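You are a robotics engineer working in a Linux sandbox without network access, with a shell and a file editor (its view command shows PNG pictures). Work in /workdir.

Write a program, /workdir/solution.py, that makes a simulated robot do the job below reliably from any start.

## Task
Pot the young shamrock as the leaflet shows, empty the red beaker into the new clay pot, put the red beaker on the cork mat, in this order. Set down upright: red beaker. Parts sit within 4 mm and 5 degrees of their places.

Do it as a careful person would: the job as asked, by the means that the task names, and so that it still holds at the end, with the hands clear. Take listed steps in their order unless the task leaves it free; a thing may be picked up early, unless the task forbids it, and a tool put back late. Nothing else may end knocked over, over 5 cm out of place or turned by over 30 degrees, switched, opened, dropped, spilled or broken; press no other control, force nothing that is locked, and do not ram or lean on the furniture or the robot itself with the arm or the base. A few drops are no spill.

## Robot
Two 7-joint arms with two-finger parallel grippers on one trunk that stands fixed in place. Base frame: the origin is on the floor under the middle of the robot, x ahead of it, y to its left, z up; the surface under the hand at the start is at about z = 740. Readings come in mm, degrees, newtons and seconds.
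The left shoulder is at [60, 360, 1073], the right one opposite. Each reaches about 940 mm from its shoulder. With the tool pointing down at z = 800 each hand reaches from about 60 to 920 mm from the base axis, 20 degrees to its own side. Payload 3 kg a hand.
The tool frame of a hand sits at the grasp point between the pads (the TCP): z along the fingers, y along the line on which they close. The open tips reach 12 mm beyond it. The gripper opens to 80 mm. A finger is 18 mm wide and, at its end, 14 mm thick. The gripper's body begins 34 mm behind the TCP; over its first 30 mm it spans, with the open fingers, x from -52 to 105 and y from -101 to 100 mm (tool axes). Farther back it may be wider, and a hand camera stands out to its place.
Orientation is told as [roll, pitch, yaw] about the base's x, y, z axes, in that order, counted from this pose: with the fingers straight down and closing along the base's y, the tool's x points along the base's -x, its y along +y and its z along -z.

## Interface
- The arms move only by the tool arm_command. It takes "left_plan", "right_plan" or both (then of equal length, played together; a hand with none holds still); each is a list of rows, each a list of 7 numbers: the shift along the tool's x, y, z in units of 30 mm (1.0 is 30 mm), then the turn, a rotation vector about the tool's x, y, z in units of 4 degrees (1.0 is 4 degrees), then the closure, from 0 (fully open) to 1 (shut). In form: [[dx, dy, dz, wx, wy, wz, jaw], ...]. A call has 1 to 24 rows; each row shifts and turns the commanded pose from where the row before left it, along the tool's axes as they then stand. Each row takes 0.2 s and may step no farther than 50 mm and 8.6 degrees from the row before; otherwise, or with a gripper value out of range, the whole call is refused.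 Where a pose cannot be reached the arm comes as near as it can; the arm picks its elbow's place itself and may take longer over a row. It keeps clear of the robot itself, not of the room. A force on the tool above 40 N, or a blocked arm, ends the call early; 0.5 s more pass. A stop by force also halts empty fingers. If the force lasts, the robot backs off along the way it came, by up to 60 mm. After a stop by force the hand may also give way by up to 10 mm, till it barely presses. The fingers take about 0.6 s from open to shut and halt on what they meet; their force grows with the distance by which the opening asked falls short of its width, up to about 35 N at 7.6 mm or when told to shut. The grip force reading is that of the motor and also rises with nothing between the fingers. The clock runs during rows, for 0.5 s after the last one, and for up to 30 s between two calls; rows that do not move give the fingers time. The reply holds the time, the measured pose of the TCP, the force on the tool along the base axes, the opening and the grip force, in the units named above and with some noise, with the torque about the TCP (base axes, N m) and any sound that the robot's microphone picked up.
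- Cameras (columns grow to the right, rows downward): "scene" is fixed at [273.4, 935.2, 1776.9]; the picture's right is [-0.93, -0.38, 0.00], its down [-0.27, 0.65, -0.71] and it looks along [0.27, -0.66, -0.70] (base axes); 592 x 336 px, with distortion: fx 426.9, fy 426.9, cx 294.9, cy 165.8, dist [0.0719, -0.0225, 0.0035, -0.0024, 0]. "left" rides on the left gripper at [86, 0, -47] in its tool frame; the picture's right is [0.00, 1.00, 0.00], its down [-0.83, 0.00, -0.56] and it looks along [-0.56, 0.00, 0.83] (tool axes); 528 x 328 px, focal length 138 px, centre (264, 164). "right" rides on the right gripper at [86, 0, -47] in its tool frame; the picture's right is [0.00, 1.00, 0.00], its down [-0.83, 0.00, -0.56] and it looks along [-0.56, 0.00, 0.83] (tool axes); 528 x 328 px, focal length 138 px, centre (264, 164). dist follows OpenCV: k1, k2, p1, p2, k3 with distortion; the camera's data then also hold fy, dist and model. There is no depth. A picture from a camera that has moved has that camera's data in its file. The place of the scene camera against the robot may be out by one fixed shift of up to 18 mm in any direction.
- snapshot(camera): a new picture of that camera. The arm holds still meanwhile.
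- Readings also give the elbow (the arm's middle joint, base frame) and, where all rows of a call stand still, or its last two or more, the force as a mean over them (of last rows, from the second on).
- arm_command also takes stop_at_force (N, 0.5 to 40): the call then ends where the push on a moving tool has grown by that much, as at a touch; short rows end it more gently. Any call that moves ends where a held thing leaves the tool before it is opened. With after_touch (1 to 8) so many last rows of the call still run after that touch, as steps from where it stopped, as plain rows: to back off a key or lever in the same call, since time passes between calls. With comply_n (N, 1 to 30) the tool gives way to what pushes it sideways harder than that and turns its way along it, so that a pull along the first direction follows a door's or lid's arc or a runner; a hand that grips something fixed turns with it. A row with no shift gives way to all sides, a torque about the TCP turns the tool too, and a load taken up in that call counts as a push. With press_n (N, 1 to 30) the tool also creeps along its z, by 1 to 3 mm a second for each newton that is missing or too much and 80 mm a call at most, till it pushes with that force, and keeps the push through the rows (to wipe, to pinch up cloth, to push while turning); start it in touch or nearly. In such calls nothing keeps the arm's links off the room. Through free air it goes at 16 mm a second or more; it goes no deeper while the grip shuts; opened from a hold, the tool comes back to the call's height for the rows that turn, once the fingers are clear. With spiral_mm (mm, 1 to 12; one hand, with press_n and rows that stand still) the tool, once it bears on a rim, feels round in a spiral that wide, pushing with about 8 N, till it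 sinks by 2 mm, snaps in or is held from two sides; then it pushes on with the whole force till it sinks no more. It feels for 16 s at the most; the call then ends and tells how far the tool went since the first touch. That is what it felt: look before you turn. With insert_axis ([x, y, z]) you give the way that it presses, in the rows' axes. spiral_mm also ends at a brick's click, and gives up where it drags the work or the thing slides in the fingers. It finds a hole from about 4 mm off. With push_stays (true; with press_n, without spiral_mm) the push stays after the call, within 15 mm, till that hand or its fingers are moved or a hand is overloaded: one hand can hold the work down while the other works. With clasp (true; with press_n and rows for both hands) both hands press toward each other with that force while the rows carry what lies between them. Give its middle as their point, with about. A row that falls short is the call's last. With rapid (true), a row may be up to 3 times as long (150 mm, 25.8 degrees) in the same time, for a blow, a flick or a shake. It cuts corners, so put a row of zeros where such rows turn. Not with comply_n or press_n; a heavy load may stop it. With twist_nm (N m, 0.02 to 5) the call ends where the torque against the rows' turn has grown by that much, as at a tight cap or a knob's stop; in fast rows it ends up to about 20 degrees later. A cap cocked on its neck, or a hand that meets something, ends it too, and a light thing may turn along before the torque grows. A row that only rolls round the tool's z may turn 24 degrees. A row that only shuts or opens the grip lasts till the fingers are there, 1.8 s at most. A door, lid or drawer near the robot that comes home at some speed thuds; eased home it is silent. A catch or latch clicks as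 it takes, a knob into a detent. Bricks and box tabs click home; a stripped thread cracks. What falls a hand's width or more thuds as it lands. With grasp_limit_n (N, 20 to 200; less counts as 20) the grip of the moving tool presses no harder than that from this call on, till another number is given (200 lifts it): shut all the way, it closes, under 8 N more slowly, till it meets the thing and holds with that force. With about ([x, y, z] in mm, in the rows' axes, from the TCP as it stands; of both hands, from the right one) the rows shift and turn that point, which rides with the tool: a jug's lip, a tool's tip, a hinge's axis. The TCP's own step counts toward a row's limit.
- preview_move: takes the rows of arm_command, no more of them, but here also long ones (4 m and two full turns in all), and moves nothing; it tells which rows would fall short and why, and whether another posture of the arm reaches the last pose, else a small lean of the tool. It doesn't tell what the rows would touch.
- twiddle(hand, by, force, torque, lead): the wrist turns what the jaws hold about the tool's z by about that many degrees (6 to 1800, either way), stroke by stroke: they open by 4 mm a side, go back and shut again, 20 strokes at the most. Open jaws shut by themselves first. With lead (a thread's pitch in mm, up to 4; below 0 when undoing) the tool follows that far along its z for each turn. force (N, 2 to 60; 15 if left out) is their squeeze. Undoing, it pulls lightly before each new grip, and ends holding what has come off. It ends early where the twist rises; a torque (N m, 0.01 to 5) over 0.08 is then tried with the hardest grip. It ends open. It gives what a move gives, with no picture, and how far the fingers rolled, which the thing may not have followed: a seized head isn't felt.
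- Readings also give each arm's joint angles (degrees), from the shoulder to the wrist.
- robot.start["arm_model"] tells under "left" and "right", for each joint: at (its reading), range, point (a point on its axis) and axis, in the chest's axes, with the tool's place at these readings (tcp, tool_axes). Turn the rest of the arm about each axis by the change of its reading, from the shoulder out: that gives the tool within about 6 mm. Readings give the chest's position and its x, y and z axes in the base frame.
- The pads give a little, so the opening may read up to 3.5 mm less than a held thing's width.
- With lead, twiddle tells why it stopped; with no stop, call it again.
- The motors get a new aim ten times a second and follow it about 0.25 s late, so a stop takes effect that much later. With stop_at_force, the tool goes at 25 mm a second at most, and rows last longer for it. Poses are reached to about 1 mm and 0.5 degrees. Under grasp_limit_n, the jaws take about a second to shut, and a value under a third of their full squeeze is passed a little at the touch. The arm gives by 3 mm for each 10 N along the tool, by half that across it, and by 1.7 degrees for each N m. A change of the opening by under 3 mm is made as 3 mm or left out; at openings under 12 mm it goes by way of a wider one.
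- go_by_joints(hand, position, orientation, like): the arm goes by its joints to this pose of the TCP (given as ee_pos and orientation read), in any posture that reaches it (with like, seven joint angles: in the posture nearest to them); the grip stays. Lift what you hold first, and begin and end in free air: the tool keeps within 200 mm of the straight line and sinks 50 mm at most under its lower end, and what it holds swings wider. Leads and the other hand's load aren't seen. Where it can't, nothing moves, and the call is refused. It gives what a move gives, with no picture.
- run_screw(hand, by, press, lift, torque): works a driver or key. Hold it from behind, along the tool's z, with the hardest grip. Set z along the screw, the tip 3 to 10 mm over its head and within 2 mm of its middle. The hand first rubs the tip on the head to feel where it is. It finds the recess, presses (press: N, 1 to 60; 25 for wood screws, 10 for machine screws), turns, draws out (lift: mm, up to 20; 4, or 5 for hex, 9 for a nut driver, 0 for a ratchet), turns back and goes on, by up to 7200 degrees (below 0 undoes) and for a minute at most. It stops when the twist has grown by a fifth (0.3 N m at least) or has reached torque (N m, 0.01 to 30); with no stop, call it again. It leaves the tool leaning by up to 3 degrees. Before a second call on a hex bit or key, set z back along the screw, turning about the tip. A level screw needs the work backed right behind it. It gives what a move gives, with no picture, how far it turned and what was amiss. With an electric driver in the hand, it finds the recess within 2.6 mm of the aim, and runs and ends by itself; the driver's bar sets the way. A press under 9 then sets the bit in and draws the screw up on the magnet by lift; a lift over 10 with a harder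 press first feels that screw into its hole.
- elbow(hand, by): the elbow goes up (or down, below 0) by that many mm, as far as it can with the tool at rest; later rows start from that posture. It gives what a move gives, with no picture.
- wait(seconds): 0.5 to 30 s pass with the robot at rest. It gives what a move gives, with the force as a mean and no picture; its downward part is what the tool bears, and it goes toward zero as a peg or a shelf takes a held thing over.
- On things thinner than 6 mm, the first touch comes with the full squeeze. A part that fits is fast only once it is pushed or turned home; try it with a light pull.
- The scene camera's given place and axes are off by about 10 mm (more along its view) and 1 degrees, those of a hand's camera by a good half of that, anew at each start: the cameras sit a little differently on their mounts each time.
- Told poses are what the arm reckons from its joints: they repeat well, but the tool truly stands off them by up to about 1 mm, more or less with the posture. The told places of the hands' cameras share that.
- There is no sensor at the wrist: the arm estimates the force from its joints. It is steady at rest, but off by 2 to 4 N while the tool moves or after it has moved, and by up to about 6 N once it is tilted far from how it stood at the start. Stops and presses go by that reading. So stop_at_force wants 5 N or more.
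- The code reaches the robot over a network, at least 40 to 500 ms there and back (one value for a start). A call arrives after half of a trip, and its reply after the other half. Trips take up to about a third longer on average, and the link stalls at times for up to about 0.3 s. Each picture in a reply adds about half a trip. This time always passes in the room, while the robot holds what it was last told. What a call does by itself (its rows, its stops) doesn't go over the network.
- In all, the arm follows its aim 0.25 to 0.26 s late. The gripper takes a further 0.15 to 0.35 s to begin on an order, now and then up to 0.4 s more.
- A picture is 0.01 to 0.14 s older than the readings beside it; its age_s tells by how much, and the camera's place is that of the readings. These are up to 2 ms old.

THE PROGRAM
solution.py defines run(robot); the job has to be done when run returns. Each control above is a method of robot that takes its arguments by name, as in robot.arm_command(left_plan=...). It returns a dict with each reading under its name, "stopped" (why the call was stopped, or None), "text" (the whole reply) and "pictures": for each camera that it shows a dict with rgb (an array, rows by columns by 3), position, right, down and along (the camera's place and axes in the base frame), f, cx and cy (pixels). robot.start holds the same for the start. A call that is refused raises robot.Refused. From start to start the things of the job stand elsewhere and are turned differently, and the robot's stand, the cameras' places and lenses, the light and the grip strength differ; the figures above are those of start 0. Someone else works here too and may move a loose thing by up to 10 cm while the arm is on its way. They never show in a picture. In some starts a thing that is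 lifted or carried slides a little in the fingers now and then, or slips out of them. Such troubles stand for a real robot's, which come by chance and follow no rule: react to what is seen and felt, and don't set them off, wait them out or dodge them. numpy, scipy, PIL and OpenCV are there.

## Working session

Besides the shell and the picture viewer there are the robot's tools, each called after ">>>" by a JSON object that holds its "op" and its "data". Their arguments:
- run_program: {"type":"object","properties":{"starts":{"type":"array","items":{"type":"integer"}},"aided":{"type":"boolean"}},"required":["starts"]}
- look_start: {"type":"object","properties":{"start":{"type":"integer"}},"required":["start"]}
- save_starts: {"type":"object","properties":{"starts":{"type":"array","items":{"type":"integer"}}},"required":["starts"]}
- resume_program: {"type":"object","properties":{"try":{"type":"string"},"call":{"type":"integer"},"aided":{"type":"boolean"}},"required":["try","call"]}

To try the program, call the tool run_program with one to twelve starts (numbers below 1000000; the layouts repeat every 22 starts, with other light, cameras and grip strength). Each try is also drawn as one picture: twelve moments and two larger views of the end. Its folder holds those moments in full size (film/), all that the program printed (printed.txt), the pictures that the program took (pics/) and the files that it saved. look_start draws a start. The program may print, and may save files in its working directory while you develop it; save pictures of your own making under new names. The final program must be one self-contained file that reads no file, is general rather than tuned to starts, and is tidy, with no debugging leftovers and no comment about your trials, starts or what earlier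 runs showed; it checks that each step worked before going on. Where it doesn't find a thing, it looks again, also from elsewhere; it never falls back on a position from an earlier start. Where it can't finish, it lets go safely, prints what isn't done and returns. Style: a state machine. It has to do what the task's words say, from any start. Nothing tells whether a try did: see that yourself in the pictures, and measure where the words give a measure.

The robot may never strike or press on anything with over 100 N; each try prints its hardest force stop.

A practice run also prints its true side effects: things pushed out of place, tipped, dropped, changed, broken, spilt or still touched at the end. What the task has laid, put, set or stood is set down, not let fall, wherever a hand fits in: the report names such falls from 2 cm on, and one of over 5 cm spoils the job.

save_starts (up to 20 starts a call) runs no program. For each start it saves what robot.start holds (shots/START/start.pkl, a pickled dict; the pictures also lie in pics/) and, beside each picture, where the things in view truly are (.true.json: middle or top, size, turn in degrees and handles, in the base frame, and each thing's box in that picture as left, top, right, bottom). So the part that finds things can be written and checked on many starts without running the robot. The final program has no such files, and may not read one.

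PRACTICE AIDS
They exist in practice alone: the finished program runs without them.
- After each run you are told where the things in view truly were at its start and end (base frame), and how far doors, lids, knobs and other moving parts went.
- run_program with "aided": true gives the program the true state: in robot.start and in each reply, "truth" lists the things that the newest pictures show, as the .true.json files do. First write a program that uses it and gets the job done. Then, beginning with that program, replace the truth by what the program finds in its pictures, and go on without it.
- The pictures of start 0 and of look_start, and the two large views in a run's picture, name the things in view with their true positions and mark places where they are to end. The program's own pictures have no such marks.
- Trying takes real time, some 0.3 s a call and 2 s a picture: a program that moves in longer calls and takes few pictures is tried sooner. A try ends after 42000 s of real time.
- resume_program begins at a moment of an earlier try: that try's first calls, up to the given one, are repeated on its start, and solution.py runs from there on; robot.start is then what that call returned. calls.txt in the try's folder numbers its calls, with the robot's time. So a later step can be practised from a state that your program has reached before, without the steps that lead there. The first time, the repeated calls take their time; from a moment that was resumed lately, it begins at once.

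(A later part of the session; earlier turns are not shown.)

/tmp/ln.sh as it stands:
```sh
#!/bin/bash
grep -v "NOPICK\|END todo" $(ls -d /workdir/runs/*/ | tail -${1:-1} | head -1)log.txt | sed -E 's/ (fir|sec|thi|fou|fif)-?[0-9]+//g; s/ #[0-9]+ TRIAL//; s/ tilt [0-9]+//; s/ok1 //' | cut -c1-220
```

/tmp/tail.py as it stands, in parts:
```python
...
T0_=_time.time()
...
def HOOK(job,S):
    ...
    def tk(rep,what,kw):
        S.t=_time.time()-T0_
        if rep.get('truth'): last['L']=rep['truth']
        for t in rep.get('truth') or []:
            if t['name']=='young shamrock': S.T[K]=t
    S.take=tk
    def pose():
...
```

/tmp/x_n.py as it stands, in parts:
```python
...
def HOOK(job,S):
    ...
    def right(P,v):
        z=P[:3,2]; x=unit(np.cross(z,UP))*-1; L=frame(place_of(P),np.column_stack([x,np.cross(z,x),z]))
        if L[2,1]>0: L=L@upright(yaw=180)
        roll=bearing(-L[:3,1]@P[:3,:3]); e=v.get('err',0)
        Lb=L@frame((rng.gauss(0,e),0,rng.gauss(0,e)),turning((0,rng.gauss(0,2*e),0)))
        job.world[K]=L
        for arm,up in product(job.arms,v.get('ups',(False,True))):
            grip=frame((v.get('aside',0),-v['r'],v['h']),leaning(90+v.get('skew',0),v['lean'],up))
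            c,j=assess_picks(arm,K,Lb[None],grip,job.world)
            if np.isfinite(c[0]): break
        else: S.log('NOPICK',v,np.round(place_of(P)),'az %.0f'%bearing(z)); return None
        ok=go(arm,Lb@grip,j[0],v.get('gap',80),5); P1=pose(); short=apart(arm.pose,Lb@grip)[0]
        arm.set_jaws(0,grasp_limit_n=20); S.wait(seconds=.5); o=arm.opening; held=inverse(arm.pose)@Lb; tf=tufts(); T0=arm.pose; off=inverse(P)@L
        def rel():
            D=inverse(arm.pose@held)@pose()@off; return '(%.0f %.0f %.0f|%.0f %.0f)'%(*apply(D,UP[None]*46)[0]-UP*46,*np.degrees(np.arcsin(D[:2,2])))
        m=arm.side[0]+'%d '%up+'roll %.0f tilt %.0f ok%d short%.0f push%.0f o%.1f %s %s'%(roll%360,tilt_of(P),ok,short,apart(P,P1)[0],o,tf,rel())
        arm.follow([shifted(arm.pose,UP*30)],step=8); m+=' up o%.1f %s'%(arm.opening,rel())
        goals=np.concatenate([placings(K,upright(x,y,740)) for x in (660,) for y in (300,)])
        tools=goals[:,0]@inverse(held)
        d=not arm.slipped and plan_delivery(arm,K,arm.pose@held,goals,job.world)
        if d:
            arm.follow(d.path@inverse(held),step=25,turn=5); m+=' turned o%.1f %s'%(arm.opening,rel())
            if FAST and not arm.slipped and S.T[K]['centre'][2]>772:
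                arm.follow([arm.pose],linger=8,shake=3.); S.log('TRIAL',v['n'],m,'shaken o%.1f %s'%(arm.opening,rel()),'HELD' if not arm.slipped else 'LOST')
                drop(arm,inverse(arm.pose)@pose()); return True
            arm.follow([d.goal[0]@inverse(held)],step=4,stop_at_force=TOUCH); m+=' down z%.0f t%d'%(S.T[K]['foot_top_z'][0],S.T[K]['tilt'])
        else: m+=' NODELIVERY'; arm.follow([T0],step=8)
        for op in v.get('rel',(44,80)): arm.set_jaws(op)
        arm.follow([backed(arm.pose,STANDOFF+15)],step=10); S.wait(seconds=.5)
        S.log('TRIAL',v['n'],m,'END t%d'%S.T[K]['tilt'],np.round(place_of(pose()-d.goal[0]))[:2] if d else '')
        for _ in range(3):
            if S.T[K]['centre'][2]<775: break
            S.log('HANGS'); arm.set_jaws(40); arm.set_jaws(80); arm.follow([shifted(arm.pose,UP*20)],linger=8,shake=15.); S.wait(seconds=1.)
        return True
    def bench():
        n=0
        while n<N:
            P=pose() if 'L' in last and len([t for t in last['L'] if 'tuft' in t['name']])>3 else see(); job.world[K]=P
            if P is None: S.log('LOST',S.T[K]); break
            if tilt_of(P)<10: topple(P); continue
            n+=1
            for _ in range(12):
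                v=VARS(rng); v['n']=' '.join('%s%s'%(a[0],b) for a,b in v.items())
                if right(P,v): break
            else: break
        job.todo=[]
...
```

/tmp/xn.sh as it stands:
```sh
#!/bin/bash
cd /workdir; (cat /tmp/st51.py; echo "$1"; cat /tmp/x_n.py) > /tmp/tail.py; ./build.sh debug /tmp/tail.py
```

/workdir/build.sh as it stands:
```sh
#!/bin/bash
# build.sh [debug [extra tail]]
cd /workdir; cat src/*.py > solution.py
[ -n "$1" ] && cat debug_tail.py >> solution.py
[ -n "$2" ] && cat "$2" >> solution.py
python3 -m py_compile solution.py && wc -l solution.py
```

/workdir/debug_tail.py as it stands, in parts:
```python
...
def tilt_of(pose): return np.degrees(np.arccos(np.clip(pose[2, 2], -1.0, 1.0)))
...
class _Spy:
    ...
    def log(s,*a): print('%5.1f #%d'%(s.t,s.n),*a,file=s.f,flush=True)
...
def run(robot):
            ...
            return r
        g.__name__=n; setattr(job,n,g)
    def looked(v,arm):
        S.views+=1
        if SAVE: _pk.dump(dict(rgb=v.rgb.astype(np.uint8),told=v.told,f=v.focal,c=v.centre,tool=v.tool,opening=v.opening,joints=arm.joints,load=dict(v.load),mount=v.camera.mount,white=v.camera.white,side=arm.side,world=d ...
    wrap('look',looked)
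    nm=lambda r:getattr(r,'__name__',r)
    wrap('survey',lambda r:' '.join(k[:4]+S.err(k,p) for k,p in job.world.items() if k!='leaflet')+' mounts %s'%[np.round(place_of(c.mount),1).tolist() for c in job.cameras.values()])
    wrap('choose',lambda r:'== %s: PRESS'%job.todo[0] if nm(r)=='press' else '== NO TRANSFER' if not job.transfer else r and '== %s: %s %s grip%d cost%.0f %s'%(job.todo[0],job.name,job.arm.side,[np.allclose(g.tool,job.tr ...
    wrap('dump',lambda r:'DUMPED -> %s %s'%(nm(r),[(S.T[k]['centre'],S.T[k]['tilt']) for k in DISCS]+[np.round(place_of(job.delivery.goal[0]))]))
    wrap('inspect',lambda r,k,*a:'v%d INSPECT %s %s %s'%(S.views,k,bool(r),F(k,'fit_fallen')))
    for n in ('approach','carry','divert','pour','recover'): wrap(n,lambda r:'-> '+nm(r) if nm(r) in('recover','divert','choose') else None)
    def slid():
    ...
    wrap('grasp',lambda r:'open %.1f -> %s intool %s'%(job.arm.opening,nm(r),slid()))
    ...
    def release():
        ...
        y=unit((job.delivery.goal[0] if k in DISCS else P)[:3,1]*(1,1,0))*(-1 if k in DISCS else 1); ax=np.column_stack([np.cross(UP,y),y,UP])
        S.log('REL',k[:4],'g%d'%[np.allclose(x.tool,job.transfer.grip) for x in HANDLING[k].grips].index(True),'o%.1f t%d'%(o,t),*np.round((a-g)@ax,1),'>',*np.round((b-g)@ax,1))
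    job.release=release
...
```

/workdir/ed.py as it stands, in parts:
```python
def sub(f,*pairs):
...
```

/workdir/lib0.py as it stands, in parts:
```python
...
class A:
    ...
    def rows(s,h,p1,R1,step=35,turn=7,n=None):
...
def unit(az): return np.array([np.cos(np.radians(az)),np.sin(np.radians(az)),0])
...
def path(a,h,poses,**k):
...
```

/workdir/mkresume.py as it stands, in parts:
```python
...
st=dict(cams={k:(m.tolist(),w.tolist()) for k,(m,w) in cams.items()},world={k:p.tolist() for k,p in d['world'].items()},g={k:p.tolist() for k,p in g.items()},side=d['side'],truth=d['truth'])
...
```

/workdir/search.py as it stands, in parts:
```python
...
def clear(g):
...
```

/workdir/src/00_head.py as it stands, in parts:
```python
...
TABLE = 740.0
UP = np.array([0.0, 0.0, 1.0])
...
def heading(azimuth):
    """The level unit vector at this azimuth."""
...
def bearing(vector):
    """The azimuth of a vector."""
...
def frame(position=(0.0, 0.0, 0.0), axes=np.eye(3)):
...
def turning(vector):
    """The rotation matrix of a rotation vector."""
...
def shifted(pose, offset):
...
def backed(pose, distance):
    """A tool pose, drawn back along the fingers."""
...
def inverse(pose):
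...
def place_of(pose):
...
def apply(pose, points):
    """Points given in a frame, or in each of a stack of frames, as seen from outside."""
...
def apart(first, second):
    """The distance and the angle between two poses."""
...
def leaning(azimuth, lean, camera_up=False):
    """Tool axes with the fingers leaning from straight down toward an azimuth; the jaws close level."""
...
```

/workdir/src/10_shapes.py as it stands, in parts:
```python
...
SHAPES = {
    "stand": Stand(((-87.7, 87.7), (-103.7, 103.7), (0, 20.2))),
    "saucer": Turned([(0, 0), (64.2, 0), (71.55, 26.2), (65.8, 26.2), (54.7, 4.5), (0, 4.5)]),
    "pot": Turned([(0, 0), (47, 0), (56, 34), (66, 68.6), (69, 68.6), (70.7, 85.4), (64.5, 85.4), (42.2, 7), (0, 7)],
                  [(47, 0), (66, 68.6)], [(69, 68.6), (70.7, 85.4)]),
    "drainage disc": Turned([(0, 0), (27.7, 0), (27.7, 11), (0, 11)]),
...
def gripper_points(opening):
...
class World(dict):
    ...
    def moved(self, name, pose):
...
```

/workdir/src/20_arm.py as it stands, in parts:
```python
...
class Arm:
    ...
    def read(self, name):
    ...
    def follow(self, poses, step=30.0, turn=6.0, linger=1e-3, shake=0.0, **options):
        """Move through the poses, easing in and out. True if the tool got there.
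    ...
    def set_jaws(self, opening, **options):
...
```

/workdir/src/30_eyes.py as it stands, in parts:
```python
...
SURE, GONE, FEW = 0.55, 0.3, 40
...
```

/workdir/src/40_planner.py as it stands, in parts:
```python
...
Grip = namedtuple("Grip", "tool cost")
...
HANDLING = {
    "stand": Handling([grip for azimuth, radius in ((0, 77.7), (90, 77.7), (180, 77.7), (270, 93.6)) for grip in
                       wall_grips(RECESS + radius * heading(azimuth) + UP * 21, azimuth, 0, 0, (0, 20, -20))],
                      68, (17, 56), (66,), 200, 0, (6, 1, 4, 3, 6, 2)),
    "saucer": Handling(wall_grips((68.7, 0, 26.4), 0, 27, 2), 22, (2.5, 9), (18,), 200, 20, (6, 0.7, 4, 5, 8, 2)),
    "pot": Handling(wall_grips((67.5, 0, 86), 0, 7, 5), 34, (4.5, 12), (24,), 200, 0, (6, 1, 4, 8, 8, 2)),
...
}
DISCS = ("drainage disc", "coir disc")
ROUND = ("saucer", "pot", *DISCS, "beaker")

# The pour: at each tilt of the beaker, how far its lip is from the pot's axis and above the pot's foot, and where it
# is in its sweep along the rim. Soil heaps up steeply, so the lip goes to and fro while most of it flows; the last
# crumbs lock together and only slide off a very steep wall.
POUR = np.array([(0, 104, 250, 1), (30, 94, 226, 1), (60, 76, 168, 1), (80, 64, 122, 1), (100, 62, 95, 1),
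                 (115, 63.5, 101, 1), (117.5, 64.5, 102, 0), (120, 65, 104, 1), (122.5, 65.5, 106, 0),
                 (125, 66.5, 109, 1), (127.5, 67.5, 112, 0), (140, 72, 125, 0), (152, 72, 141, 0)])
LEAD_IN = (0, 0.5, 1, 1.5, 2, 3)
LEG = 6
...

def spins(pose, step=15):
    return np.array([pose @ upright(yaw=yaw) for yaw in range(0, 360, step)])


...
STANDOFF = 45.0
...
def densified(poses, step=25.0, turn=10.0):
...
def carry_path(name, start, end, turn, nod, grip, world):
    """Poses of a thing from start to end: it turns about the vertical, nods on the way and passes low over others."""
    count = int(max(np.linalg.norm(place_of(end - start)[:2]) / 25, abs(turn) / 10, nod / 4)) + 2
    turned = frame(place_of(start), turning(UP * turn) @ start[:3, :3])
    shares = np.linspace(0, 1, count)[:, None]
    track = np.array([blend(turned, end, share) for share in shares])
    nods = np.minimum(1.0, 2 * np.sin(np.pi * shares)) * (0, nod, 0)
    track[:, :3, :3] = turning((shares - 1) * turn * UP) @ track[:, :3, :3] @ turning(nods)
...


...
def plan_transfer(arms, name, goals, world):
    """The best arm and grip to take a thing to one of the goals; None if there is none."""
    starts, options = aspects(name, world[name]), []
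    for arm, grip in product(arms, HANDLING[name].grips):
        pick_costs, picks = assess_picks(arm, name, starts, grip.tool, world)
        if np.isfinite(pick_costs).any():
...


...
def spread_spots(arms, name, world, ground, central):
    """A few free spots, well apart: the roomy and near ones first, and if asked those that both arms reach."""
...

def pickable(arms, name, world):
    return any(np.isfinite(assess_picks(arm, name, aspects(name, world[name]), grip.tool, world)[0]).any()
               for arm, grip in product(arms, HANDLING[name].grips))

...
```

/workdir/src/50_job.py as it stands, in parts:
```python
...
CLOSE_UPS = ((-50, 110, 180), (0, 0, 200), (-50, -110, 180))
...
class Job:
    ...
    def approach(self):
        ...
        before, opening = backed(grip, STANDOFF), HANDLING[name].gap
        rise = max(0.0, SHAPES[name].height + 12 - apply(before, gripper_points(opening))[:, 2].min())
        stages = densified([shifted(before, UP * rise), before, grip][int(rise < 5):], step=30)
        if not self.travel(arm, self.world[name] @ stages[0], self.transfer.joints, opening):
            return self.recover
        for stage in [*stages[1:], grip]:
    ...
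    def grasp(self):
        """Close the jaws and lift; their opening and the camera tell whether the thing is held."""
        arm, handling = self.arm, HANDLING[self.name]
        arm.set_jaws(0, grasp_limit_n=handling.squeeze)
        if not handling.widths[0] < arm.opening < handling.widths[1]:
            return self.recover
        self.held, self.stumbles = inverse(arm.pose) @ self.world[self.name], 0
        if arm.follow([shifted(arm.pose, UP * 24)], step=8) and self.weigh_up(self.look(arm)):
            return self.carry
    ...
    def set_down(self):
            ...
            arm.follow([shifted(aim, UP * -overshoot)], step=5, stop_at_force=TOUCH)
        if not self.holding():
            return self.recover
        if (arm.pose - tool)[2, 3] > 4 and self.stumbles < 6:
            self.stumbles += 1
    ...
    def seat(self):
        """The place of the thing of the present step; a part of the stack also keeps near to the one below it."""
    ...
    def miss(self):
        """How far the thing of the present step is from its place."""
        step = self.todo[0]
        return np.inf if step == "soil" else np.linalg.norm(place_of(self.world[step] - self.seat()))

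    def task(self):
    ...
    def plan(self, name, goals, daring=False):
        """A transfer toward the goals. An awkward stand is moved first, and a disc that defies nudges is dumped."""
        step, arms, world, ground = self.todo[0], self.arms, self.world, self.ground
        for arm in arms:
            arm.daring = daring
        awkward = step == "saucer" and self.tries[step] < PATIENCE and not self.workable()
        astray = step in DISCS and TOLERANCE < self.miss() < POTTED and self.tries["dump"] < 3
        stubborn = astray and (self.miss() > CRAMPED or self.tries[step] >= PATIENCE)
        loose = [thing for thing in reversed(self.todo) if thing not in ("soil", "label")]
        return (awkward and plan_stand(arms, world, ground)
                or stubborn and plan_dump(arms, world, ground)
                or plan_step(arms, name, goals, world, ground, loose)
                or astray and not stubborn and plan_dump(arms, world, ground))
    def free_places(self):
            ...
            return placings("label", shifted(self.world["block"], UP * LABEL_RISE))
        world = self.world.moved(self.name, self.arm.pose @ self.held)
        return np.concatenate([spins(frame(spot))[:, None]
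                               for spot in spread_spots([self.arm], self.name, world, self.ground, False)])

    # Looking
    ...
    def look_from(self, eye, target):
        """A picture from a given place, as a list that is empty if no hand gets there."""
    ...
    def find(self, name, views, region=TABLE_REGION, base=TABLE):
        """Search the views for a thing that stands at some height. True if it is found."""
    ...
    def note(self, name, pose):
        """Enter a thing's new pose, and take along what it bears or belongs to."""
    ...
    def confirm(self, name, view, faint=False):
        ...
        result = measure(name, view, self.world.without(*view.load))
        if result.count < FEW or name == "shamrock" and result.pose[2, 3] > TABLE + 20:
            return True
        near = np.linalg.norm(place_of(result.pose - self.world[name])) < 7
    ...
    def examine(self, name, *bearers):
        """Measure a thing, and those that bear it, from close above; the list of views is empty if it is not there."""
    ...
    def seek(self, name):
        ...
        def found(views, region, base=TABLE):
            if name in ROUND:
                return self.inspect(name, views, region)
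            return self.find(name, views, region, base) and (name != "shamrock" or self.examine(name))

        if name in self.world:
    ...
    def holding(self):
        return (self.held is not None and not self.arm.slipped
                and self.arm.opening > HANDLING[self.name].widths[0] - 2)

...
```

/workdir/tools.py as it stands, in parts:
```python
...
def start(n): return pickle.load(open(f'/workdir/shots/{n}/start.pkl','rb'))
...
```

```bash
cd /workdir
python3 - <<'E'
import sys; sys.path.insert(0,'/workdir')
from ed import *
sub('src/40_planner.py','''DISCS = ("drainage disc", "coir disc")
''','''DISCS = ("drainage disc", "coir disc")
''' )
sub('src/40_planner.py','''ROUND = ("saucer", "pot", *DISCS, "beaker")
''','''ROUND = ("saucer", "pot", *DISCS, "beaker")

# A toppled shamrock is taken by its uppermost leaves, only to be stood up again. Its x axis is then taken to be
# level, and the jaws squeeze it some way toward its foot.
RIGHTING = HANDLING["shamrock"]._replace(widths=(22, 76), grips=[
    Grip(frame((0, -19, height), leaning(84, lean, camera_up)), cost + abs(lean - 45) / 15)
    for height, cost in ((84, 0), (94, 4)) for lean in (30, 45, 60, 75, 90) for camera_up in (False, True)])
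SQUEEZED = 15.0
''')
sub('src/40_planner.py','''def spins(pose, step=15):
''','''def toppled(name, world):
    return name == "shamrock" and world[name][2, 2] < 0.96


def handling_of(name, world):
    return RIGHTING if toppled(name, world) else HANDLING[name]


def spins(pose, step=15):
''')
sub('src/40_planner.py','''    count = int(max(np.linalg.norm(place_of(end - start)[:2]) / 25, abs(turn) / 10, nod / 4)) + 2
    turned = frame(place_of(start), turning(UP * turn) @ start[:3, :3])
''','''    turned = frame(place_of(start), turning(UP * turn) @ start[:3, :3])
    turns = abs(turn) / 10, nod / 4, apart(turned, end)[1] / 20
    count = int(max(np.linalg.norm(place_of(end - start)[:2]) / 25, *turns)) + 2
''')
sub('src/40_planner.py','''    for arm, grip in product(arms, HANDLING[name].grips):
        pick_costs''','''    for arm, grip in product(arms, handling_of(name, world).grips):
        pick_costs''')
sub('src/40_planner.py','''               for arm, grip in product(arms, HANDLING[name].grips))''','''               for arm, grip in product(arms, handling_of(name, world).grips))''')
sub('src/40_planner.py','''def pickable(arms, name, world):
''','''def free_placings(arms, name, world, ground):
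    """The goals of setting a thing down on any of a few free spots."""
    spots = spread_spots(arms, name, world, ground, False)
    return np.reshape([spins(frame(spot)) for spot in spots], (-1, 1, 4, 4))


def pickable(arms, name, world):
''')
J='src/50_job.py'
sub(J,'''        world = self.world.moved(self.name, self.arm.pose @ self.held)
        return np.concatenate([spins(frame(spot))[:, None]
                               for spot in spread_spots([self.arm], self.name, world, self.ground, False)])
''','''        return free_placings([self.arm], self.name, self.world.moved(self.name, self.arm.pose @ self.held), self.ground)
''')
sub(J,'''        loose = [thing for thing in reversed(self.todo) if thing not in ("soil", "label")]
''','''        loose = [thing for thing in reversed(self.todo) if thing not in ("soil", "label")]
        if toppled(name, world):
            goals = free_placings(arms, name, world, ground)
''')
sub(J,'''        """A transfer toward the goals. An awkward stand is moved first, and a disc that defies nudges is dumped."""
''','''        """A transfer toward the goals.

        An awkward stand is moved first, a toppled shamrock is stood up, and a disc that defies nudges is dumped.
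        """
''')
sub(J,'''        return np.inf if step == "soil" else np.linalg.norm(place_of(self.world[step] - self.seat()))
''','''        if step == "soil" or toppled(step, self.world):
            return np.inf
        return np.linalg.norm(place_of(self.world[step] - self.seat()))
''')
sub(J,'''        rise = max(0.0, SHAPES[name].height + 12 - apply(before, gripper_points(opening))[:, 2].min())
        stages = densified([shifted(before, UP * rise), before, grip][int(rise < 5):], step=30)
''','''        rise = max(0.0, SHAPES[name].height + 12 - apply(before, gripper_points(opening))[:, 2].min())
        rise, up = (30.0, self.world[name][2, :3]) if toppled(name, self.world) else (rise, UP)
        stages = densified([shifted(before, up * rise), before, grip][int(rise < 5):], step=30)
''')
sub(J,'''        arm, handling = self.arm, HANDLING[self.name]
        arm.set_jaws(0, grasp_limit_n=handling.squeeze)
''','''        arm, handling = self.arm, handling_of(self.name, self.world)
        arm.set_jaws(0, grasp_limit_n=handling.squeeze)
''')
sub(J,'''        self.held, self.stumbles = inverse(arm.pose) @ self.world[self.name], 0
''','''        self.held = inverse(arm.pose) @ self.world[self.name] @ frame(UP * -SQUEEZED * (handling is RIGHTING))
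        self.stumbles = 0
''')
sub(J,'''        if not self.holding():
            return False
        # The shamrock hangs''','''        if not self.holding() or toppled(name, self.world):
            return self.holding()
        # The shamrock hangs''')
sub(J,'''                and self.arm.opening > HANDLING[self.name].widths[0] - 2)''','''                and self.arm.opening > handling_of(self.name, self.world).widths[0] - 2)''')
sub(J,'''        if result.count < FEW or name == "shamrock" and result.pose[2, 3] > TABLE + 20:
''','''        if result.count < FEW or toppled(name, self.world) or name == "shamrock" and result.pose[2, 3] > TABLE + 20:
''')
sub(J,'''            if name in ROUND:
                return self.inspect(name, views, region)
            return self.find(name, views, region, base) and (name != "shamrock" or self.examine(name))
''','''            if name == "shamrock":
                return self.inspect(name, views, region) or self.find(name, views, region, base) and self.examine(name)
            return self.inspect(name, views, region) if name in ROUND else self.find(name, views, region, base)
''')
s=open('debug_tail.py').read()
s=s.replace("for g in HANDLING[job.name].grips].index(True)","for g in handling_of(job.name,job.world).grips].index(True)+100*toppled(job.name,job.world)")
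s=s.replace("'g%d'%[np.allclose(x.tool,job.transfer.grip) for x in HANDLING[k].grips].index(True)","'g%d'%[np.allclose(x.tool,job.transfer.grip) for x in HANDLING[k].grips+RIGHTING.grips].index(True)")
s=s.replace("truth=dict(S.T))","truth=dict(S.T),raw=S.raw)").replace("        for t in rep.get('truth') or []:\n            k=","        s.raw=rep.get('truth') or getattr(s,'raw',[])\n        for t in rep.get('truth') or []:\n            k=")
open('debug_tail.py','w').write(s)
E
cat > /tmp/x_f.py <<'E'
import random as _rd
TUFT=dict(fir=17,sec=91,thi=165,fou=235,fif=306); K='shamrock'
def true_pose(L):
    U=[t for t in L if 'tuft' in t['name']]; c=[t for t in L if t['name']=='young shamrock']
    if len(U)<2: return None
    A=[heading(TUFT[t['name'][:3]]+90) for t in U]; R=Rotation.align_vectors([t['axis'] for t in U],A)[0].as_matrix()
    foot=np.array(c[0]['centre'])-R@UP*23 if c else np.mean([t['pivot']-R@(8.5*heading(TUFT[t['name'][:3]])+UP*48) for t in U],axis=0)
    return frame(foot,R)
def levelled(P):
    z=P[:3,2]; x=unit(np.cross(z,UP)); return frame(place_of(P),np.column_stack([x,np.cross(z,x),z]))
def HOOK(job,S):
    rng=_rd.Random(SEED); st=dict(at=None,left=N,on=False)
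    if STUB:
        def inspect(name,views,region,real=job.inspect):
            if name!=K: return real(name,views,region)
            P=true_pose(S.raw); place=apply(P,UP[None]*85)[0] if P is not None else np.array(S.T[K]['centre'],float); place=(place+[rng.gauss(0,12) for _ in range(3)])*(1,1,0)+UP*TABLE; v0=S.views; Q=None
            for eye in CLOSE_UPS:
                job.look_from(place+eye+UP*SHAPES[K].height,place); P=true_pose(S.raw); Q=Q if P is None else P
            S.log('STUB v%d-%d'%(v0+1,S.views),None if Q is None else (np.round(place_of(Q)),'tilt %.0f az %.0f'%(tilt_of(Q),bearing(Q[:3,2]))),'pot dist %.0f'%np.linalg.norm((S.T[K]['centre']-place_of(job.world['pot']))[:2]))
            if Q is None or Q[2,2]>.96: return False
            job.note(K,levelled(Q)); return True
        job.inspect=inspect
    for arm in job.arms:
        def mk(arm):
            cmd=arm.command
            def command(rows,**o):
                if job.name!=K or job.held is None or arm.closure!=1 or not st['left'] or job.asides is not None or not job.delivery or len(rows)<6 or not st['on']: return cmd(rows,**o)
                if st['at'] is None:
                    P=place_of(np.concatenate([[arm.pose@job.held],job.delivery.path])); L=np.linalg.norm(np.diff(P,axis=0),axis=1).sum(); st['f']=rng.uniform(*SPAN); st['at']=st['f']*L
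                for i,r in enumerate(rows):
                    st['at']-=30*np.linalg.norm(r[:3])
                    if st['at']<0:
                        w=1-(arm.opening+14)/80; rows=[list(x) for x in rows[:i+2]]
                        for x in rows[max(0,i-2):]: x[6]=w
                        cmd(rows); cmd([[0.]*6+[w]]*3); arm.slipped=True; arm.readings['stopped']='slip'; st['left']-=1; job.tries.clear(); job.alarms.clear(); st['at']=None
                        S.wait(seconds=2.); t=S.T[K]; S.log('SLIP f%.2f'%st['f'],'from z%.0f'%(arm.pose@job.held)[2,3],'went %.0f'%np.linalg.norm((t['centre']-place_of(arm.pose@job.held))[:2]),t['centre'],S.miss(K)); return
                return cmd(rows,**o)
            arm.command=command
        mk(arm)
    ca=job.carry
    def carry():
        job.delivery=None; st['on']=True; return ca()
    carry.__name__='carry'; job.carry=carry
    ch=job.choose
    def choose():
        st['on']=False; st['at']=None
        if _time.time()-T0_>LIMIT or job.todo[0]=='label' and not st['left']: job.todo=[]; return None
        if job.todo[0]=='label':
            job.todo.insert(0,K); g=free_placings(job.arms,K,job.world.moved(K,HOME),job.ground); job.transfer=plan_transfer(job.arms,K,g,job.world)
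            job.arm,job.name,job.asides=job.transfer.arm,K,g; return job.approach
        return ch()
    choose.__name__='choose'; job.choose=choose; HOME=job.world.get(K)
AFTER=False; T0_=_time.time()
E
cat > /tmp/xf.sh <<'E'
#!/bin/bash
# xf.sh RUN VIEW 'settings'
cd /workdir; (python3 mkresume.py $1 $2 shamrock; echo "STUB=0;SEED=1;N=20;LIMIT=700;SPAN=(.3,1);$3"; cat /tmp/x_f.py) > /tmp/tail.py; ./build.sh debug /tmp/tail.py
E
cat > /tmp/lf.sh <<'E'
#!/bin/bash
grep -v "confirm\|weigh_up\|^ *$\|watch" $(ls -d /workdir/runs/*/ | tail -${1:-1} | head -1)log.txt | grep -v "seek.*True\|SEEN\|examine.*True\|find v" | sed -E 's/^ *[0-9.]+ //; s/TRUEMISS //; s/shamrock/S/g' | cut -c1-150
E
chmod +x /tmp/xf.sh /tmp/lf.sh; /tmp/xf.sh 156_start1051 35 'STUB=1'
```

```text
2046 solution.py
```

>>> {"op": "resume_program", "data": {"try": "156_start1051", "call": 118, "aided": true}}

```text
start 1051: the program ran to its end; ended at 739 s after 329 calls; force stops 0; side effects: rp shamrock on the floor; picture: runs/162_start1051/film.png
truly, at the start (base frame, mm): wooden pot stand middle [769.0, -23.0, 750.0], turned -91.0 degrees; yellow name label middle [627.0, -185.0, 769.0], turned -111.0 degrees; glazed saucer middle [648.0, 228.0, 753.0], turned -1.0 degrees; new clay pot middle [867.0, 312.0, 783.0], turned 82.0 degrees; drainage disc middle [642.0, 467.0, 746.0], turned -122.0 degrees; coir disc middle [774.0, 154.0, 747.0], turned -65.0 degrees; young shamrock middle [823.0, -156.0, 763.0], turned -2.0 degrees; red beaker middle [572.0, -20.0, 810.0], turned -14.0 degrees; cork mat top [729.0, -318.0, 745.0], turned 124.0 degrees; third young leaf tuft middle [799.0, -148.0, 838.0], turned to 0.0 degrees (shut -45.0, open 60.0); fourth young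 leaf tuft middle [807.0, -177.0, 836.0], turned to 0.0 degrees (shut -45.0, open 60.0); second young leaf tuft middle [824.0, -128.0, 834.0], turned to 0.0 degrees (shut -45.0, open 60.0); fifth young leaf tuft middle [838.0, -179.0, 834.0], turned to 0.0 degrees (shut -45.0, open 60.0); first young leaf tuft middle [852.0, -149.0, 830.0], turned to 0.0 degrees (shut -45.0, open 60.0); little label block middle [627.0, -185.0, 750.0], turned -111.0 degrees; cork mat middle [729.0, -318.0, 743.0], turned 124.0 degrees
truly, at the end (base frame, mm): wooden pot stand middle [769.0, -23.0, 750.0], turned -91.0 degrees; yellow name label middle [627.0, -185.0, 769.0], turned -111.0 degrees; glazed saucer middle [784.0, -22.0, 759.0], turned -33.0 degrees; new clay pot middle [784.0, -22.0, 795.0], turned 68.0 degrees; young shamrock middle [339.0, 109.0, 29.0], turned -39.0 degrees; red beaker middle [575.0, -20.0, 810.0], turned -14.0 degrees; cork mat top [729.0, -318.0, 745.0], turned 124.0 degrees
truly, parts that move: third young leaf tuft turns from -45 (shut) to 60 (open) degrees: 0 at the start, -14.7 to 1.3 on the way, 0.5 at the end; fourth young leaf tuft turns from -45 (shut) to 60 (open) degrees: 0 at the start, -22.6 to 1.1 on the way, 0.5 at the end; second young leaf tuft turns from -45 (shut) to 60 (open) degrees: 0 at the start, -23 to 0 on the way, -20.4 at the end; fifth young leaf tuft turns from -45 (shut) to 60 (open) degrees: 0 at the start, -37.2 to 0 on the way, -0.5 at the end; first young leaf tuft turns from -45 (shut) to 60 (open) degrees: 0 at the start, -9.1 to 6.5 on the way, 6 at the end
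Stopped: cannot find the shamrock
shamrock: not done
label: not done
soil: not done
beaker: not done
```

```bash
/tmp/lf.sh | head -90
```

```text
#0 survey sauce(-0.5,0.4,0.1) pote(-0.7,0.1,-0.8) beake(-0.4,0.1,-0.1) stane(-1.4,0.3,0.1 y0) mate(-0.1,0.5,-0.5 y0) shame(-0.0,-0.4,0.0 y0) bloce(-0.
#0 choose == S: S right grip2 cost5  (0s cpu)
#12 grasp open 34.4 -> carry intool [1.8 2.9 2.3] 
#15 SLIP f0.39 from z865 went 38 [781.0, -146.0, 768.0] (122.8,-1.9) z734 tilt77
#15 carry -> recover 
#28 STUB v7-9 (array([ 803., -144.,  763.]), 'tilt 77 az -175') pot dist 124
#28 choose == S: S left grip103 cost6 ASIDE [ 820. -200.  740.] (3s cpu)
#40    MOVED S [781.0, -146.0, 768.0] [ 4.  3. -1.] yaw -8.0 tilt 80 arm_command tcp [-68.  -7.  50.] -> [-54.  -5.  33.]
#45 grasp open 31.2 -> carry intool [-16.4   1.7   9.5] 
#52    STOP arm_command stopped in row 9 (left hand): the force on the tool changed by as much as was asked; the c
#53 set_down -> carry goal z740 (-217.4,-106.8) z758 tilt7 
#57    STOP arm_command stopped in row 7 (left hand): the force on the tool changed by as much as was asked; the c
#58 set_down -> carry goal z740 (-218.4,-106.8) z758 tilt6 
#62    STOP arm_command stopped in row 7 (left hand): the force on the tool changed by as much as was asked; the c
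#63 set_down -> carry goal z740 (-219.4,-107.8) z759 tilt6 
#67    STOP arm_command stopped in row 7 (left hand): the force on the tool changed by as much as was asked; the c
#68 set_down -> carry goal z740 (-219.4,-106.8) z758 tilt6 
#72    STOP arm_command stopped in row 7 (left hand): the force on the tool changed by as much as was asked; the c
#73 set_down -> carry goal z740 (-219.4,-106.8) z758 tilt6 
#77    STOP arm_command stopped in row 7 (left hand): the force on the tool changed by as much as was asked; the c
#80 REL sham g11 o30.4 t5 -1.8 2.2 2.0 > -1.9 1.2 0.0
#80 set_down -> check goal z740 (-219.4,-107.8) z740 tilt0 
#82 choose == S: S right grip1 cost3  (0s cpu)
#96 grasp open 34.9 -> carry intool [ 0.8 -4.4  1.4] 
#97    TEXT heard heard: thud [  8.  50.  26.  68.   9.  55. -75.]
#99 SLIP f0.61 from z868 went 103 [727.0, 144.0, 768.0] (-166.2,-60.9) z727 tilt79
#99 carry -> recover 
#115 STUB v30-32 (array([746., 132., 764.]), 'tilt 79 az 147') pot dist 175
#115 choose == S: S right grip103 cost6 ASIDE [740. 200. 740.] (5s cpu)
#129 grasp open 69.5 -> carry intool [13.9 -3.3 19.6] 
#136 REL sham g11 o69.1 t79 -79.5 73.3 5.0 > -79.5 73.3 5.0
#136 set_down -> check goal z740 (-166.2,-60.9) z727 tilt79 
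#141    MOVED S [727.0, 144.0, 768.0] [-114.    7.   -5.] yaw 3.0 tilt 0 snapshot tcp [-80. -31. 130.] -> [-727. -144. -768.]
#141 choose == S: S left grip2 cost5  (0s cpu)
#153 grasp open 34.4 -> carry intool [0.5 2.5 2.5] 
#156 SLIP f0.37 from z858 went 64 [672.0, 146.0, 768.0] (-167.3,-115.9) z734 tilt77
#156 carry -> recover 
#169 STUB v47-49 (array([662., 126., 763.]), 'tilt 77 az 65') pot dist 201
#169 choose == S: S left grip103 cost4 ASIDE [660. 200. 740.] (4s cpu)
#178    MOVED S [672.0, 146.0, 768.0] [ 1. -3.  0.] yaw -2.0 tilt 79 arm_command tcp [28. 62. 51.] -> [24. 50. 32.]
#182    STOP arm_command stopped in row 4 (left hand): the held thing left the tool; the commanded pose is now the 
#182 grasp open 32.9 -> recover intool [-4.   2.  25.2] 
#195 STUB v57-59 (array([660., 109., 762.]), 'tilt 76 az 68') pot dist 190
#195 choose == S: S left grip103 cost4 ASIDE [660. 200. 740.] (4s cpu)
#202    MOVED S [669.0, 130.0, 768.0] [ 1. -6. -1.] yaw -16.0 tilt 80 arm_command tcp [24. 61. 53.] -> [20. 51. 33.]
#207 grasp open 29.2 -> carry intool [-13.6   3.    9.7] 
#214    STOP arm_command stopped in row 8 (left hand): the force on the tool changed by as much as was asked; the c
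#215 set_down -> carry goal z740 (-185.4,-168.3) z759 tilt5 
#219    STOP arm_command stopped in row 7 (left hand): the force on the tool changed by as much as was asked; the c
#220 set_down -> carry goal z740 (-185.4,-168.3) z759 tilt5 
#224    STOP arm_command stopped in row 7 (left hand): the force on the tool changed by as much as was asked; the c
#225 set_down -> carry goal z740 (-184.4,-169.2) z759 tilt5 
#229    STOP arm_command stopped in row 7 (left hand): the force on the tool changed by as much as was asked; the c
#230 set_down -> carry goal z740 (-184.4,-168.2) z759 tilt5 
#234    STOP arm_command stopped in row 7 (left hand): the force on the tool changed by as much as was asked; the c
#235 set_down -> carry goal z740 (-184.3,-170.2) z759 tilt6 
#239    STOP arm_command stopped in row 7 (left hand): the force on the tool changed by as much as was asked; the c
#240 set_down -> carry goal z740 (-185.4,-169.3) z759 tilt6 
#244    STOP arm_command stopped in row 7 (left hand): the force on the tool changed by as much as was asked; the c
#245    MOVED S [619.0, 164.0, 765.0] [-3.  5.  0.] yaw 1.0 tilt 5 arm_command tcp [15.  9. 78.] -> [15.  9. 78.]
#246    MOVED S [616.0, 169.0, 765.0] [-10.  13.   0.] yaw -1.0 tilt 5 arm_command tcp [18.  4. 78.] -> [18.  4. 78.]
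#247    MOVED S [606.0, 182.0, 765.0] [26. 24. 31.] yaw -1.0 tilt 13 arm_command tcp [28. -9. 78.] -> [ 52.  11. 110.]
#247 REL sham g11 o28.6 t6 -1.7 3.7 2.0 > -38.3 28.1 33.0
#247 set_down -> check goal z740 (-226.6,-157.0) z765 tilt13 
#248    MOVED S [632.0, 206.0, 796.0] [20. 16. 23.] yaw 0.0 tilt 28 arm_command tcp [ 26. -13.  79.] -> [ 29. -11. 103.]
#249 examine v73 S False 0.00 e(-10.3,-9.4,-56.0 y74 t0/28) 
#250    MOVED S [652.0, 222.0, 819.0] [-112.   58.   80.] yaw -22.0 tilt 29 arm_command tcp [  9. -27.  80.] -> [-112.   26.  159.]
#252    MOVED S [540.0, 279.0, 899.0] [   0. -140.    0.] yaw 0.0 tilt 29 arm_command tcp [  0. -31.  79.] -> [   0. -171.   79.]
#254    MOVED S [540.0, 139.0, 898.0] [-25. 134. -12.] yaw -2.0 tilt 29 arm_command tcp [  0. -31.  80.] -> [-24. 102.  68.]
#256    MOVED S [514.0, 273.0, 886.0] [  50. -109.   19.] yaw -2.0 tilt 30 arm_command tcp [  2. -32.  80.] -> [  52. -143.   99.]
#258    MOVED S [564.0, 164.0, 905.0] [ -51. -109.  -19.] yaw -1.0 tilt 30 arm_command tcp [  2. -34.  80.] -> [ -49. -144.   61.]
#259 STUB v76-78 (array([522.,  63., 866.]), 'tilt 30 az -138') pot dist 281
#259 choose == S: S left grip102 cost3 ASIDE [620. 200. 740.] (5s cpu)
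#261    TEXT heard heard: thud, thud [  26.    8.    4.  115.   13.   67. -119.]
#261    MOVED S [512.0, 57.0, 933.0] [-195.   38. -901.] yaw -31.0 tilt 44 go_by_joints tcp [  4. -36.  80.] -> [ 1. -6. 89.]
#261    MOVED beaker [572.0, -20.0, 810.0] [3. 0. 0.] yaw 0.0 tilt 0 go_by_joints tcp [-56.  41. 203.] -> [-59.  71. 212.]
#262    MOVED S [317.0, 95.0, 32.0] [22. 14. -3.] yaw -21.0 tilt 75 arm_command tcp [196. -44. 990.] -> [197. -44. 990.]
#274 grasp open 0.0 -> recover intool [ 130.  -104.6  860.3] 
#290 STUB v86-88 None pot dist 463
#296 STUB v89-91 None pot dist 463
#327 STUB v102-104 None pot dist 463
#327 seek v104 S False e(174.0,-54.0,857.0 y171 t30/75) 
#329 END todo ['S', 'label', 'soil', 'soil', 'beaker'] [] sauc (-1.3,-1.0) z746 tilt0 pot (-1.3,-1.0) z752 tilt0 drai (-2.2,-2.0) z759 tilt0 coir (-1.
```

```bash
cd /workdir && python3 - <<'E'
s=open('/tmp/x_n.py').read()
a=s.index("        for op in v.get('rel'"); b=s.index("        return True",a)
s=s[:a]+"""        o=arm.opening; P2=pose(); T1=arm.pose
        arm.set_jaws(min(80,o+v['o'])); P3=pose(); m+=' opened t%.0f d%.0f'%(tilt_of(P3),apart(P2,P3)[0])
        arm.follow([backed(arm.pose,STANDOFF)],step=10); S.wait(seconds=.5); hang=S.T[K]['centre'][2]>773
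        S.log('TRIAL',v['n'],m,'END t%d d%.0f'%(S.T[K]['tilt'],apart(P2,pose())[0]),'HANGS'*hang)
        for op in (30,80,40,60,20,80):
            if S.T[K]['centre'][2]<775: break
            arm.set_jaws(op); arm.follow([arm.pose],linger=8,shake=15.); S.log('  after',op,S.T[K]['centre'][2])
        if S.T[K]['tilt']<5 and d:
            arm.set_jaws(0); c=np.array(S.T[K]['centre'],float); h=heading(bearing(T1[:3,2])); side=np.cross(UP,h)
            A=frame(c-h*65+side*rng.uniform(-12,12)+UP*72,arm.pose[:3,:3]); arm.follow([shifted(arm.pose,-h*20),A],step=20)
            arm.command([[*(arm.pose[:3,:3].T@h*1.6),0,0,0,1.]]*2); arm.closure=0.; arm.follow([shifted(arm.pose,UP*80-h*40)]); S.wait(seconds=1.)
"""+s[b:]
s=s.replace("held=inverse(arm.pose)@Lb; tf","held=inverse(arm.pose)@Lb@frame(UP*-17); tf")
s=s.replace("for x in (660,) for y in (300,)])","for x in (680,) for y in (320,)])")
s=s.replace("v.get('ups',(False,True))","(False,True) if v['lean']<70 else (True,)")
s=s.replace(" up o%.1f %s'%(arm.opening,rel())"," up o%.1f'%arm.opening").replace("o%.1f %s %s'%(roll%360,tilt_of(P),ok,short,apart(P,P1)[0],o,tf,rel())","o%.1f'%(roll%360,tilt_of(P),ok,short,apart(P,P1)[0],o)")
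open('/tmp/x_n.py','w').write(s)
E
/tmp/xn.sh 'FAST=0;SEED=5;N=22;VARS=lambda g:dict(lean=g.choice([45,60,75]),r=19,h=g.choice([84,90]),skew=-6,o=g.choice([7,14]))'
```

```text
2088 solution.py
```

>>> {"op": "resume_program", "data": {"try": "156_start1051", "call": 118, "aided": true}}

```text
start 1051: the program ran to its end; ended at 1661 s after 616 calls; force stops 0; side effects: none; picture: runs/163_start1051/film.png
truly, at the start (base frame, mm): wooden pot stand middle [769.0, -23.0, 750.0], turned -91.0 degrees; yellow name label middle [627.0, -185.0, 769.0], turned -111.0 degrees; glazed saucer middle [648.0, 228.0, 753.0], turned -1.0 degrees; new clay pot middle [867.0, 312.0, 783.0], turned 82.0 degrees; drainage disc middle [642.0, 467.0, 746.0], turned -122.0 degrees; coir disc middle [774.0, 154.0, 747.0], turned -65.0 degrees; young shamrock middle [823.0, -156.0, 763.0], turned -2.0 degrees; red beaker middle [572.0, -20.0, 810.0], turned -14.0 degrees; cork mat top [729.0, -318.0, 745.0], turned 124.0 degrees; third young leaf tuft middle [799.0, -148.0, 838.0], turned to 0.0 degrees (shut -45.0, open 60.0); fourth young leaf tuft middle [807.0, -177.0, 836.0], turned to 0.0 degrees (shut -45.0, open 60.0); second young leaf tuft middle [824.0, -128.0, 834.0], turned to 0.0 degrees (shut -45.0, open 60.0); fifth young leaf tuft middle [838.0, -179.0, 834.0], turned to 0.0 degrees (shut -45.0, open 60.0); first young leaf tuft middle [852.0, -149.0, 830.0], turned to 0.0 degrees (shut -45.0, open 60.0); little label block middle [627.0, -185.0, 750.0], turned -111.0 degrees; cork mat middle [729.0, -318.0, 743.0], turned 124.0 degrees
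truly, at the end (base frame, mm): wooden pot stand middle [769.0, -23.0, 750.0], turned -91.0 degrees; yellow name label middle [627.0, -185.0, 769.0], turned -111.0 degrees; glazed saucer middle [784.0, -22.0, 759.0], turned -33.0 degrees; new clay pot middle [784.0, -22.0, 795.0], turned 68.0 degrees; drainage disc middle [783.0, -21.0, 765.0], turned -164.0 degrees; coir disc middle [784.0, -22.0, 777.0], turned -67.0 degrees; young shamrock middle [634.0, 357.0, 767.0], turned 20.0 degrees; red beaker middle [572.0, -20.0, 810.0], turned -14.0 degrees; cork mat top [729.0, -318.0, 745.0], turned 124.0 degrees; fourth young leaf tuft middle [587.0, 412.0, 794.0], turned to -3.0 degrees (shut -45.0, open 60.0); fifth young leaf tuft middle [612.0, 421.0, 804.0], turned to -4.0 degrees (shut -45.0, open 60.0); third young leaf tuft middle [584.0, 418.0, 765.0], turned to 1.1 degrees (shut -45.0, open 60.0); second young leaf tuft middle [607.0, 428.0, 770.0], turned to -18.5 degrees (shut -45.0, open 60.0); first young leaf tuft middle [633.0, 428.0, 782.0], turned to -1.8 degrees (shut -45.0, open 60.0)
truly, parts that move: third young leaf tuft turns from -45 (shut) to 60 (open) degrees: 0 at the start, -33.9 to 6.9 on the way, 1.1 at the end; fourth young leaf tuft turns from -45 (shut) to 60 (open) degrees: 0 at the start, -33.1 to 2.9 on the way, -3 at the end; second young leaf tuft turns from -45 (shut) to 60 (open) degrees: 0 at the start, -38.3 to 0.8 on the way, -18.5 at the end; fifth young leaf tuft turns from -45 (shut) to 60 (open) degrees: 0 at the start, -40.9 to 0.7 on the way, -4 at the end; first young leaf tuft turns from -45 (shut) to 60 (open) degrees: 0 at the start, -32.5 to 9.3 on the way, -1.8 at the end
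```

```bash
/tmp/ln.sh
```

```text
 72.3 l45 r19 h90 s-6 o14 l0 roll 65 short3 push0 o35.9 up o35.9 turned o35.9 (-8 -1 -2|16 2) down z736 t16 opened t14 d1 END t0 d8 
108.4 l45 r19 h84 s-6 o7 l0 roll 65 short1 push0 o66.9 up o66.8 turned o66.5 (0 -1 13|-1 2) down z752 t2 opened t0 d17 END t0 d17 
155.6 l75 r19 h84 s-6 o7 l1 roll 7 short1 push7 o36.0 up o35.1 turned o34.9 (-4 -7 -1|3 6) down z739 t7 opened t5 d3 END t5 d43 HANGS
160.7 #100   after 30 778.0
164.5 #102   after 80 763.0
213.5 l60 r19 h84 s-6 o14 l0 roll 64 short2 push2 o63.4 up o63.4 turned o63.1 (-5 -4 8|11 -3) down z742 t12 opened t12 d10 END t0 d11 
268.7 l75 r19 h90 s-6 o14 l1 roll 64 short1 push0 o30.6 up o25.8 turned o19.3 (-2 27 10|5 -18) down z741 t19 opened t0 d14 END t0 d14 
313.0 l45 r19 h84 s-6 o7 l0 roll 6 short0 push7 o30.6 up o30.4 turned o30.1 (1 -4 -1|-3 2) down z739 t4 opened t2 d2 END t0 d4 
357.1 l60 r19 h84 s-6 o7 l0 roll 64 short2 push1 o63.3 up o63.3 turned o62.8 (-3 -3 8|9 -2) down z743 t10 opened t11 d8 END t0 d10 
397.2 l75 r19 h84 s-6 o14 l1 roll 64 short2 push2 o68.7 up o68.5 turned o66.6 (-3 -6 9|2 9) down z743 t9 opened t0 d10 END t0 d9 
444.7 l75 r19 h90 s-6 o14 l1 roll 7 short1 push0 o35.5 up o34.8 turned o34.4 (-5 -4 6|2 0) down z745 t2 opened t2 d6 END t2 d45 HANGS
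448.9 #276   after 30 779.0
452.8 #278   after 80 779.0
457.3 #280   after 40 780.0
461.0 #282   after 60 779.0
466.1 #284   after 20 779.0
470.3 #286   after 80 778.0
518.4 l45 r19 h90 s-6 o7 l0 roll 4 short1 push0 o40.6 up o39.8 turned o38.9 (0 -6 6|-0 3) down z744 t3 opened t5 d7 END t6 d46 HANGS
522.0 #314   after 30 796.0
524.7 #316   after 80 763.0
583.7 l75 r19 h84 s-6 o7 l1 roll 64 short1 push2 o70.0 up o69.9 turned o69.8 (-1 -1 14|4 1) down z751 t5 opened t0 d14 END t0 d14 
638.1 l60 r19 h90 s-6 o7 l0 roll 64 short2 push1 o28.6 up o27.3 turned o21.8 (-49 -30 -126|-25 -55) down z725 t79 opened t79 d1 END t77 d3 
662.6 l75 r19 h84 s-6 o7 l1 roll 221 short1 push10 o37.5 up o37.5 turned o37.5 (3 4 -1|-6 -7) down z739 t9 opened t3 d4 END t0 d5 
726.6 l75 r19 h90 s-6 o14 l1 roll 224 short0 push6 o34.4 up o34.4 turned o34.2 (8 -1 1|-15 2) down z736 t15 opened t0 d23 END t0 d22 
773.9 l45 r19 h84 s-6 o7 l0 roll 64 short1 push0 o69.9 up o69.8 turned o69.5 (-1 -1 14|-1 2) down z752 t3 opened t9 d18 END t0 d20 
808.4 l60 r19 h84 s-6 o7 l0 roll 65 short2 push2 o63.0 up o62.8 turned o62.5 (-4 -4 8|10 -3) down z741 t10 opened t13 d8 END t0 d9 
841.2 l60 r19 h84 s-6 o14 l0 roll 6 short0 push9 o37.4 up o37.2 turned o36.8 (-2 -9 -1|0 9) down z739 t9 opened t0 d15 END t0 d13 
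875.9 l60 r19 h90 s-6 o7 l0 roll 64 short2 push0 o37.4 up o37.0 turned o37.0 (-12 4 4|21 -3) down z735 t21 opened t19 d1 END t0 d11 
907.8 l45 r19 h84 s-6 o14 l0 roll 64 short0 push0 o68.8 up o68.8 turned o68.5 (-1 -2 13|-0 2) down z752 t2 opened t4 d14 END t0 d15 
943.8 l60 r19 h90 s-6 o14 l0 roll 292 short1 push6 o44.2 up o43.9 NODELIVERY opened t80 d19 END t80 d19 
958.5 l60 r19 h90 s-6 o7 l0 roll 292 short0 push0 o46.6 up o45.4 NODELIVERY opened t78 d9 END t80 d12 
973.1 l60 r19 h90 s-6 o14 l0 roll 292 short0 push1 o45.9 up o45.6 NODELIVERY opened t79 d16 END t80 d17 
```

```bash
cd /workdir && python3 - <<'E'
s=open('/tmp/x_n.py').read()
s=s.replace("arm.follow([backed(arm.pose,STANDOFF)],step=10); S.wait(seconds=.5); hang","arm.follow([shifted(arm.pose,UP*50)],step=10); S.wait(seconds=.5); hang")
s=s.replace("            arm.set_jaws(0); c=np","            arm.follow([backed(arm.pose,STANDOFF)]); arm.set_jaws(0); c=np")
s=s.replace("        else: m+=' NODELIVERY'; arm.follow([T0],step=8)","        else: m+=' NODELIVERY%d'%arm.slipped; arm.follow([T0],step=8)")
s=s.replace("    def bench():\n        n=0\n        while n<N:","    def bench():\n        n=0\n        while n<N and _time.time()-T0_<800:")
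open('/tmp/x_n.py','w').write(s)
E
/tmp/xn.sh 'import os;FAST=0;SEED=os.getpid();N=22;VARS=lambda g:dict(lean=g.choice([45,60,75]),r=g.choice([14,19]),h=84,skew=-6,o=g.choice([10,14]))'
```

```text
2088 solution.py
```

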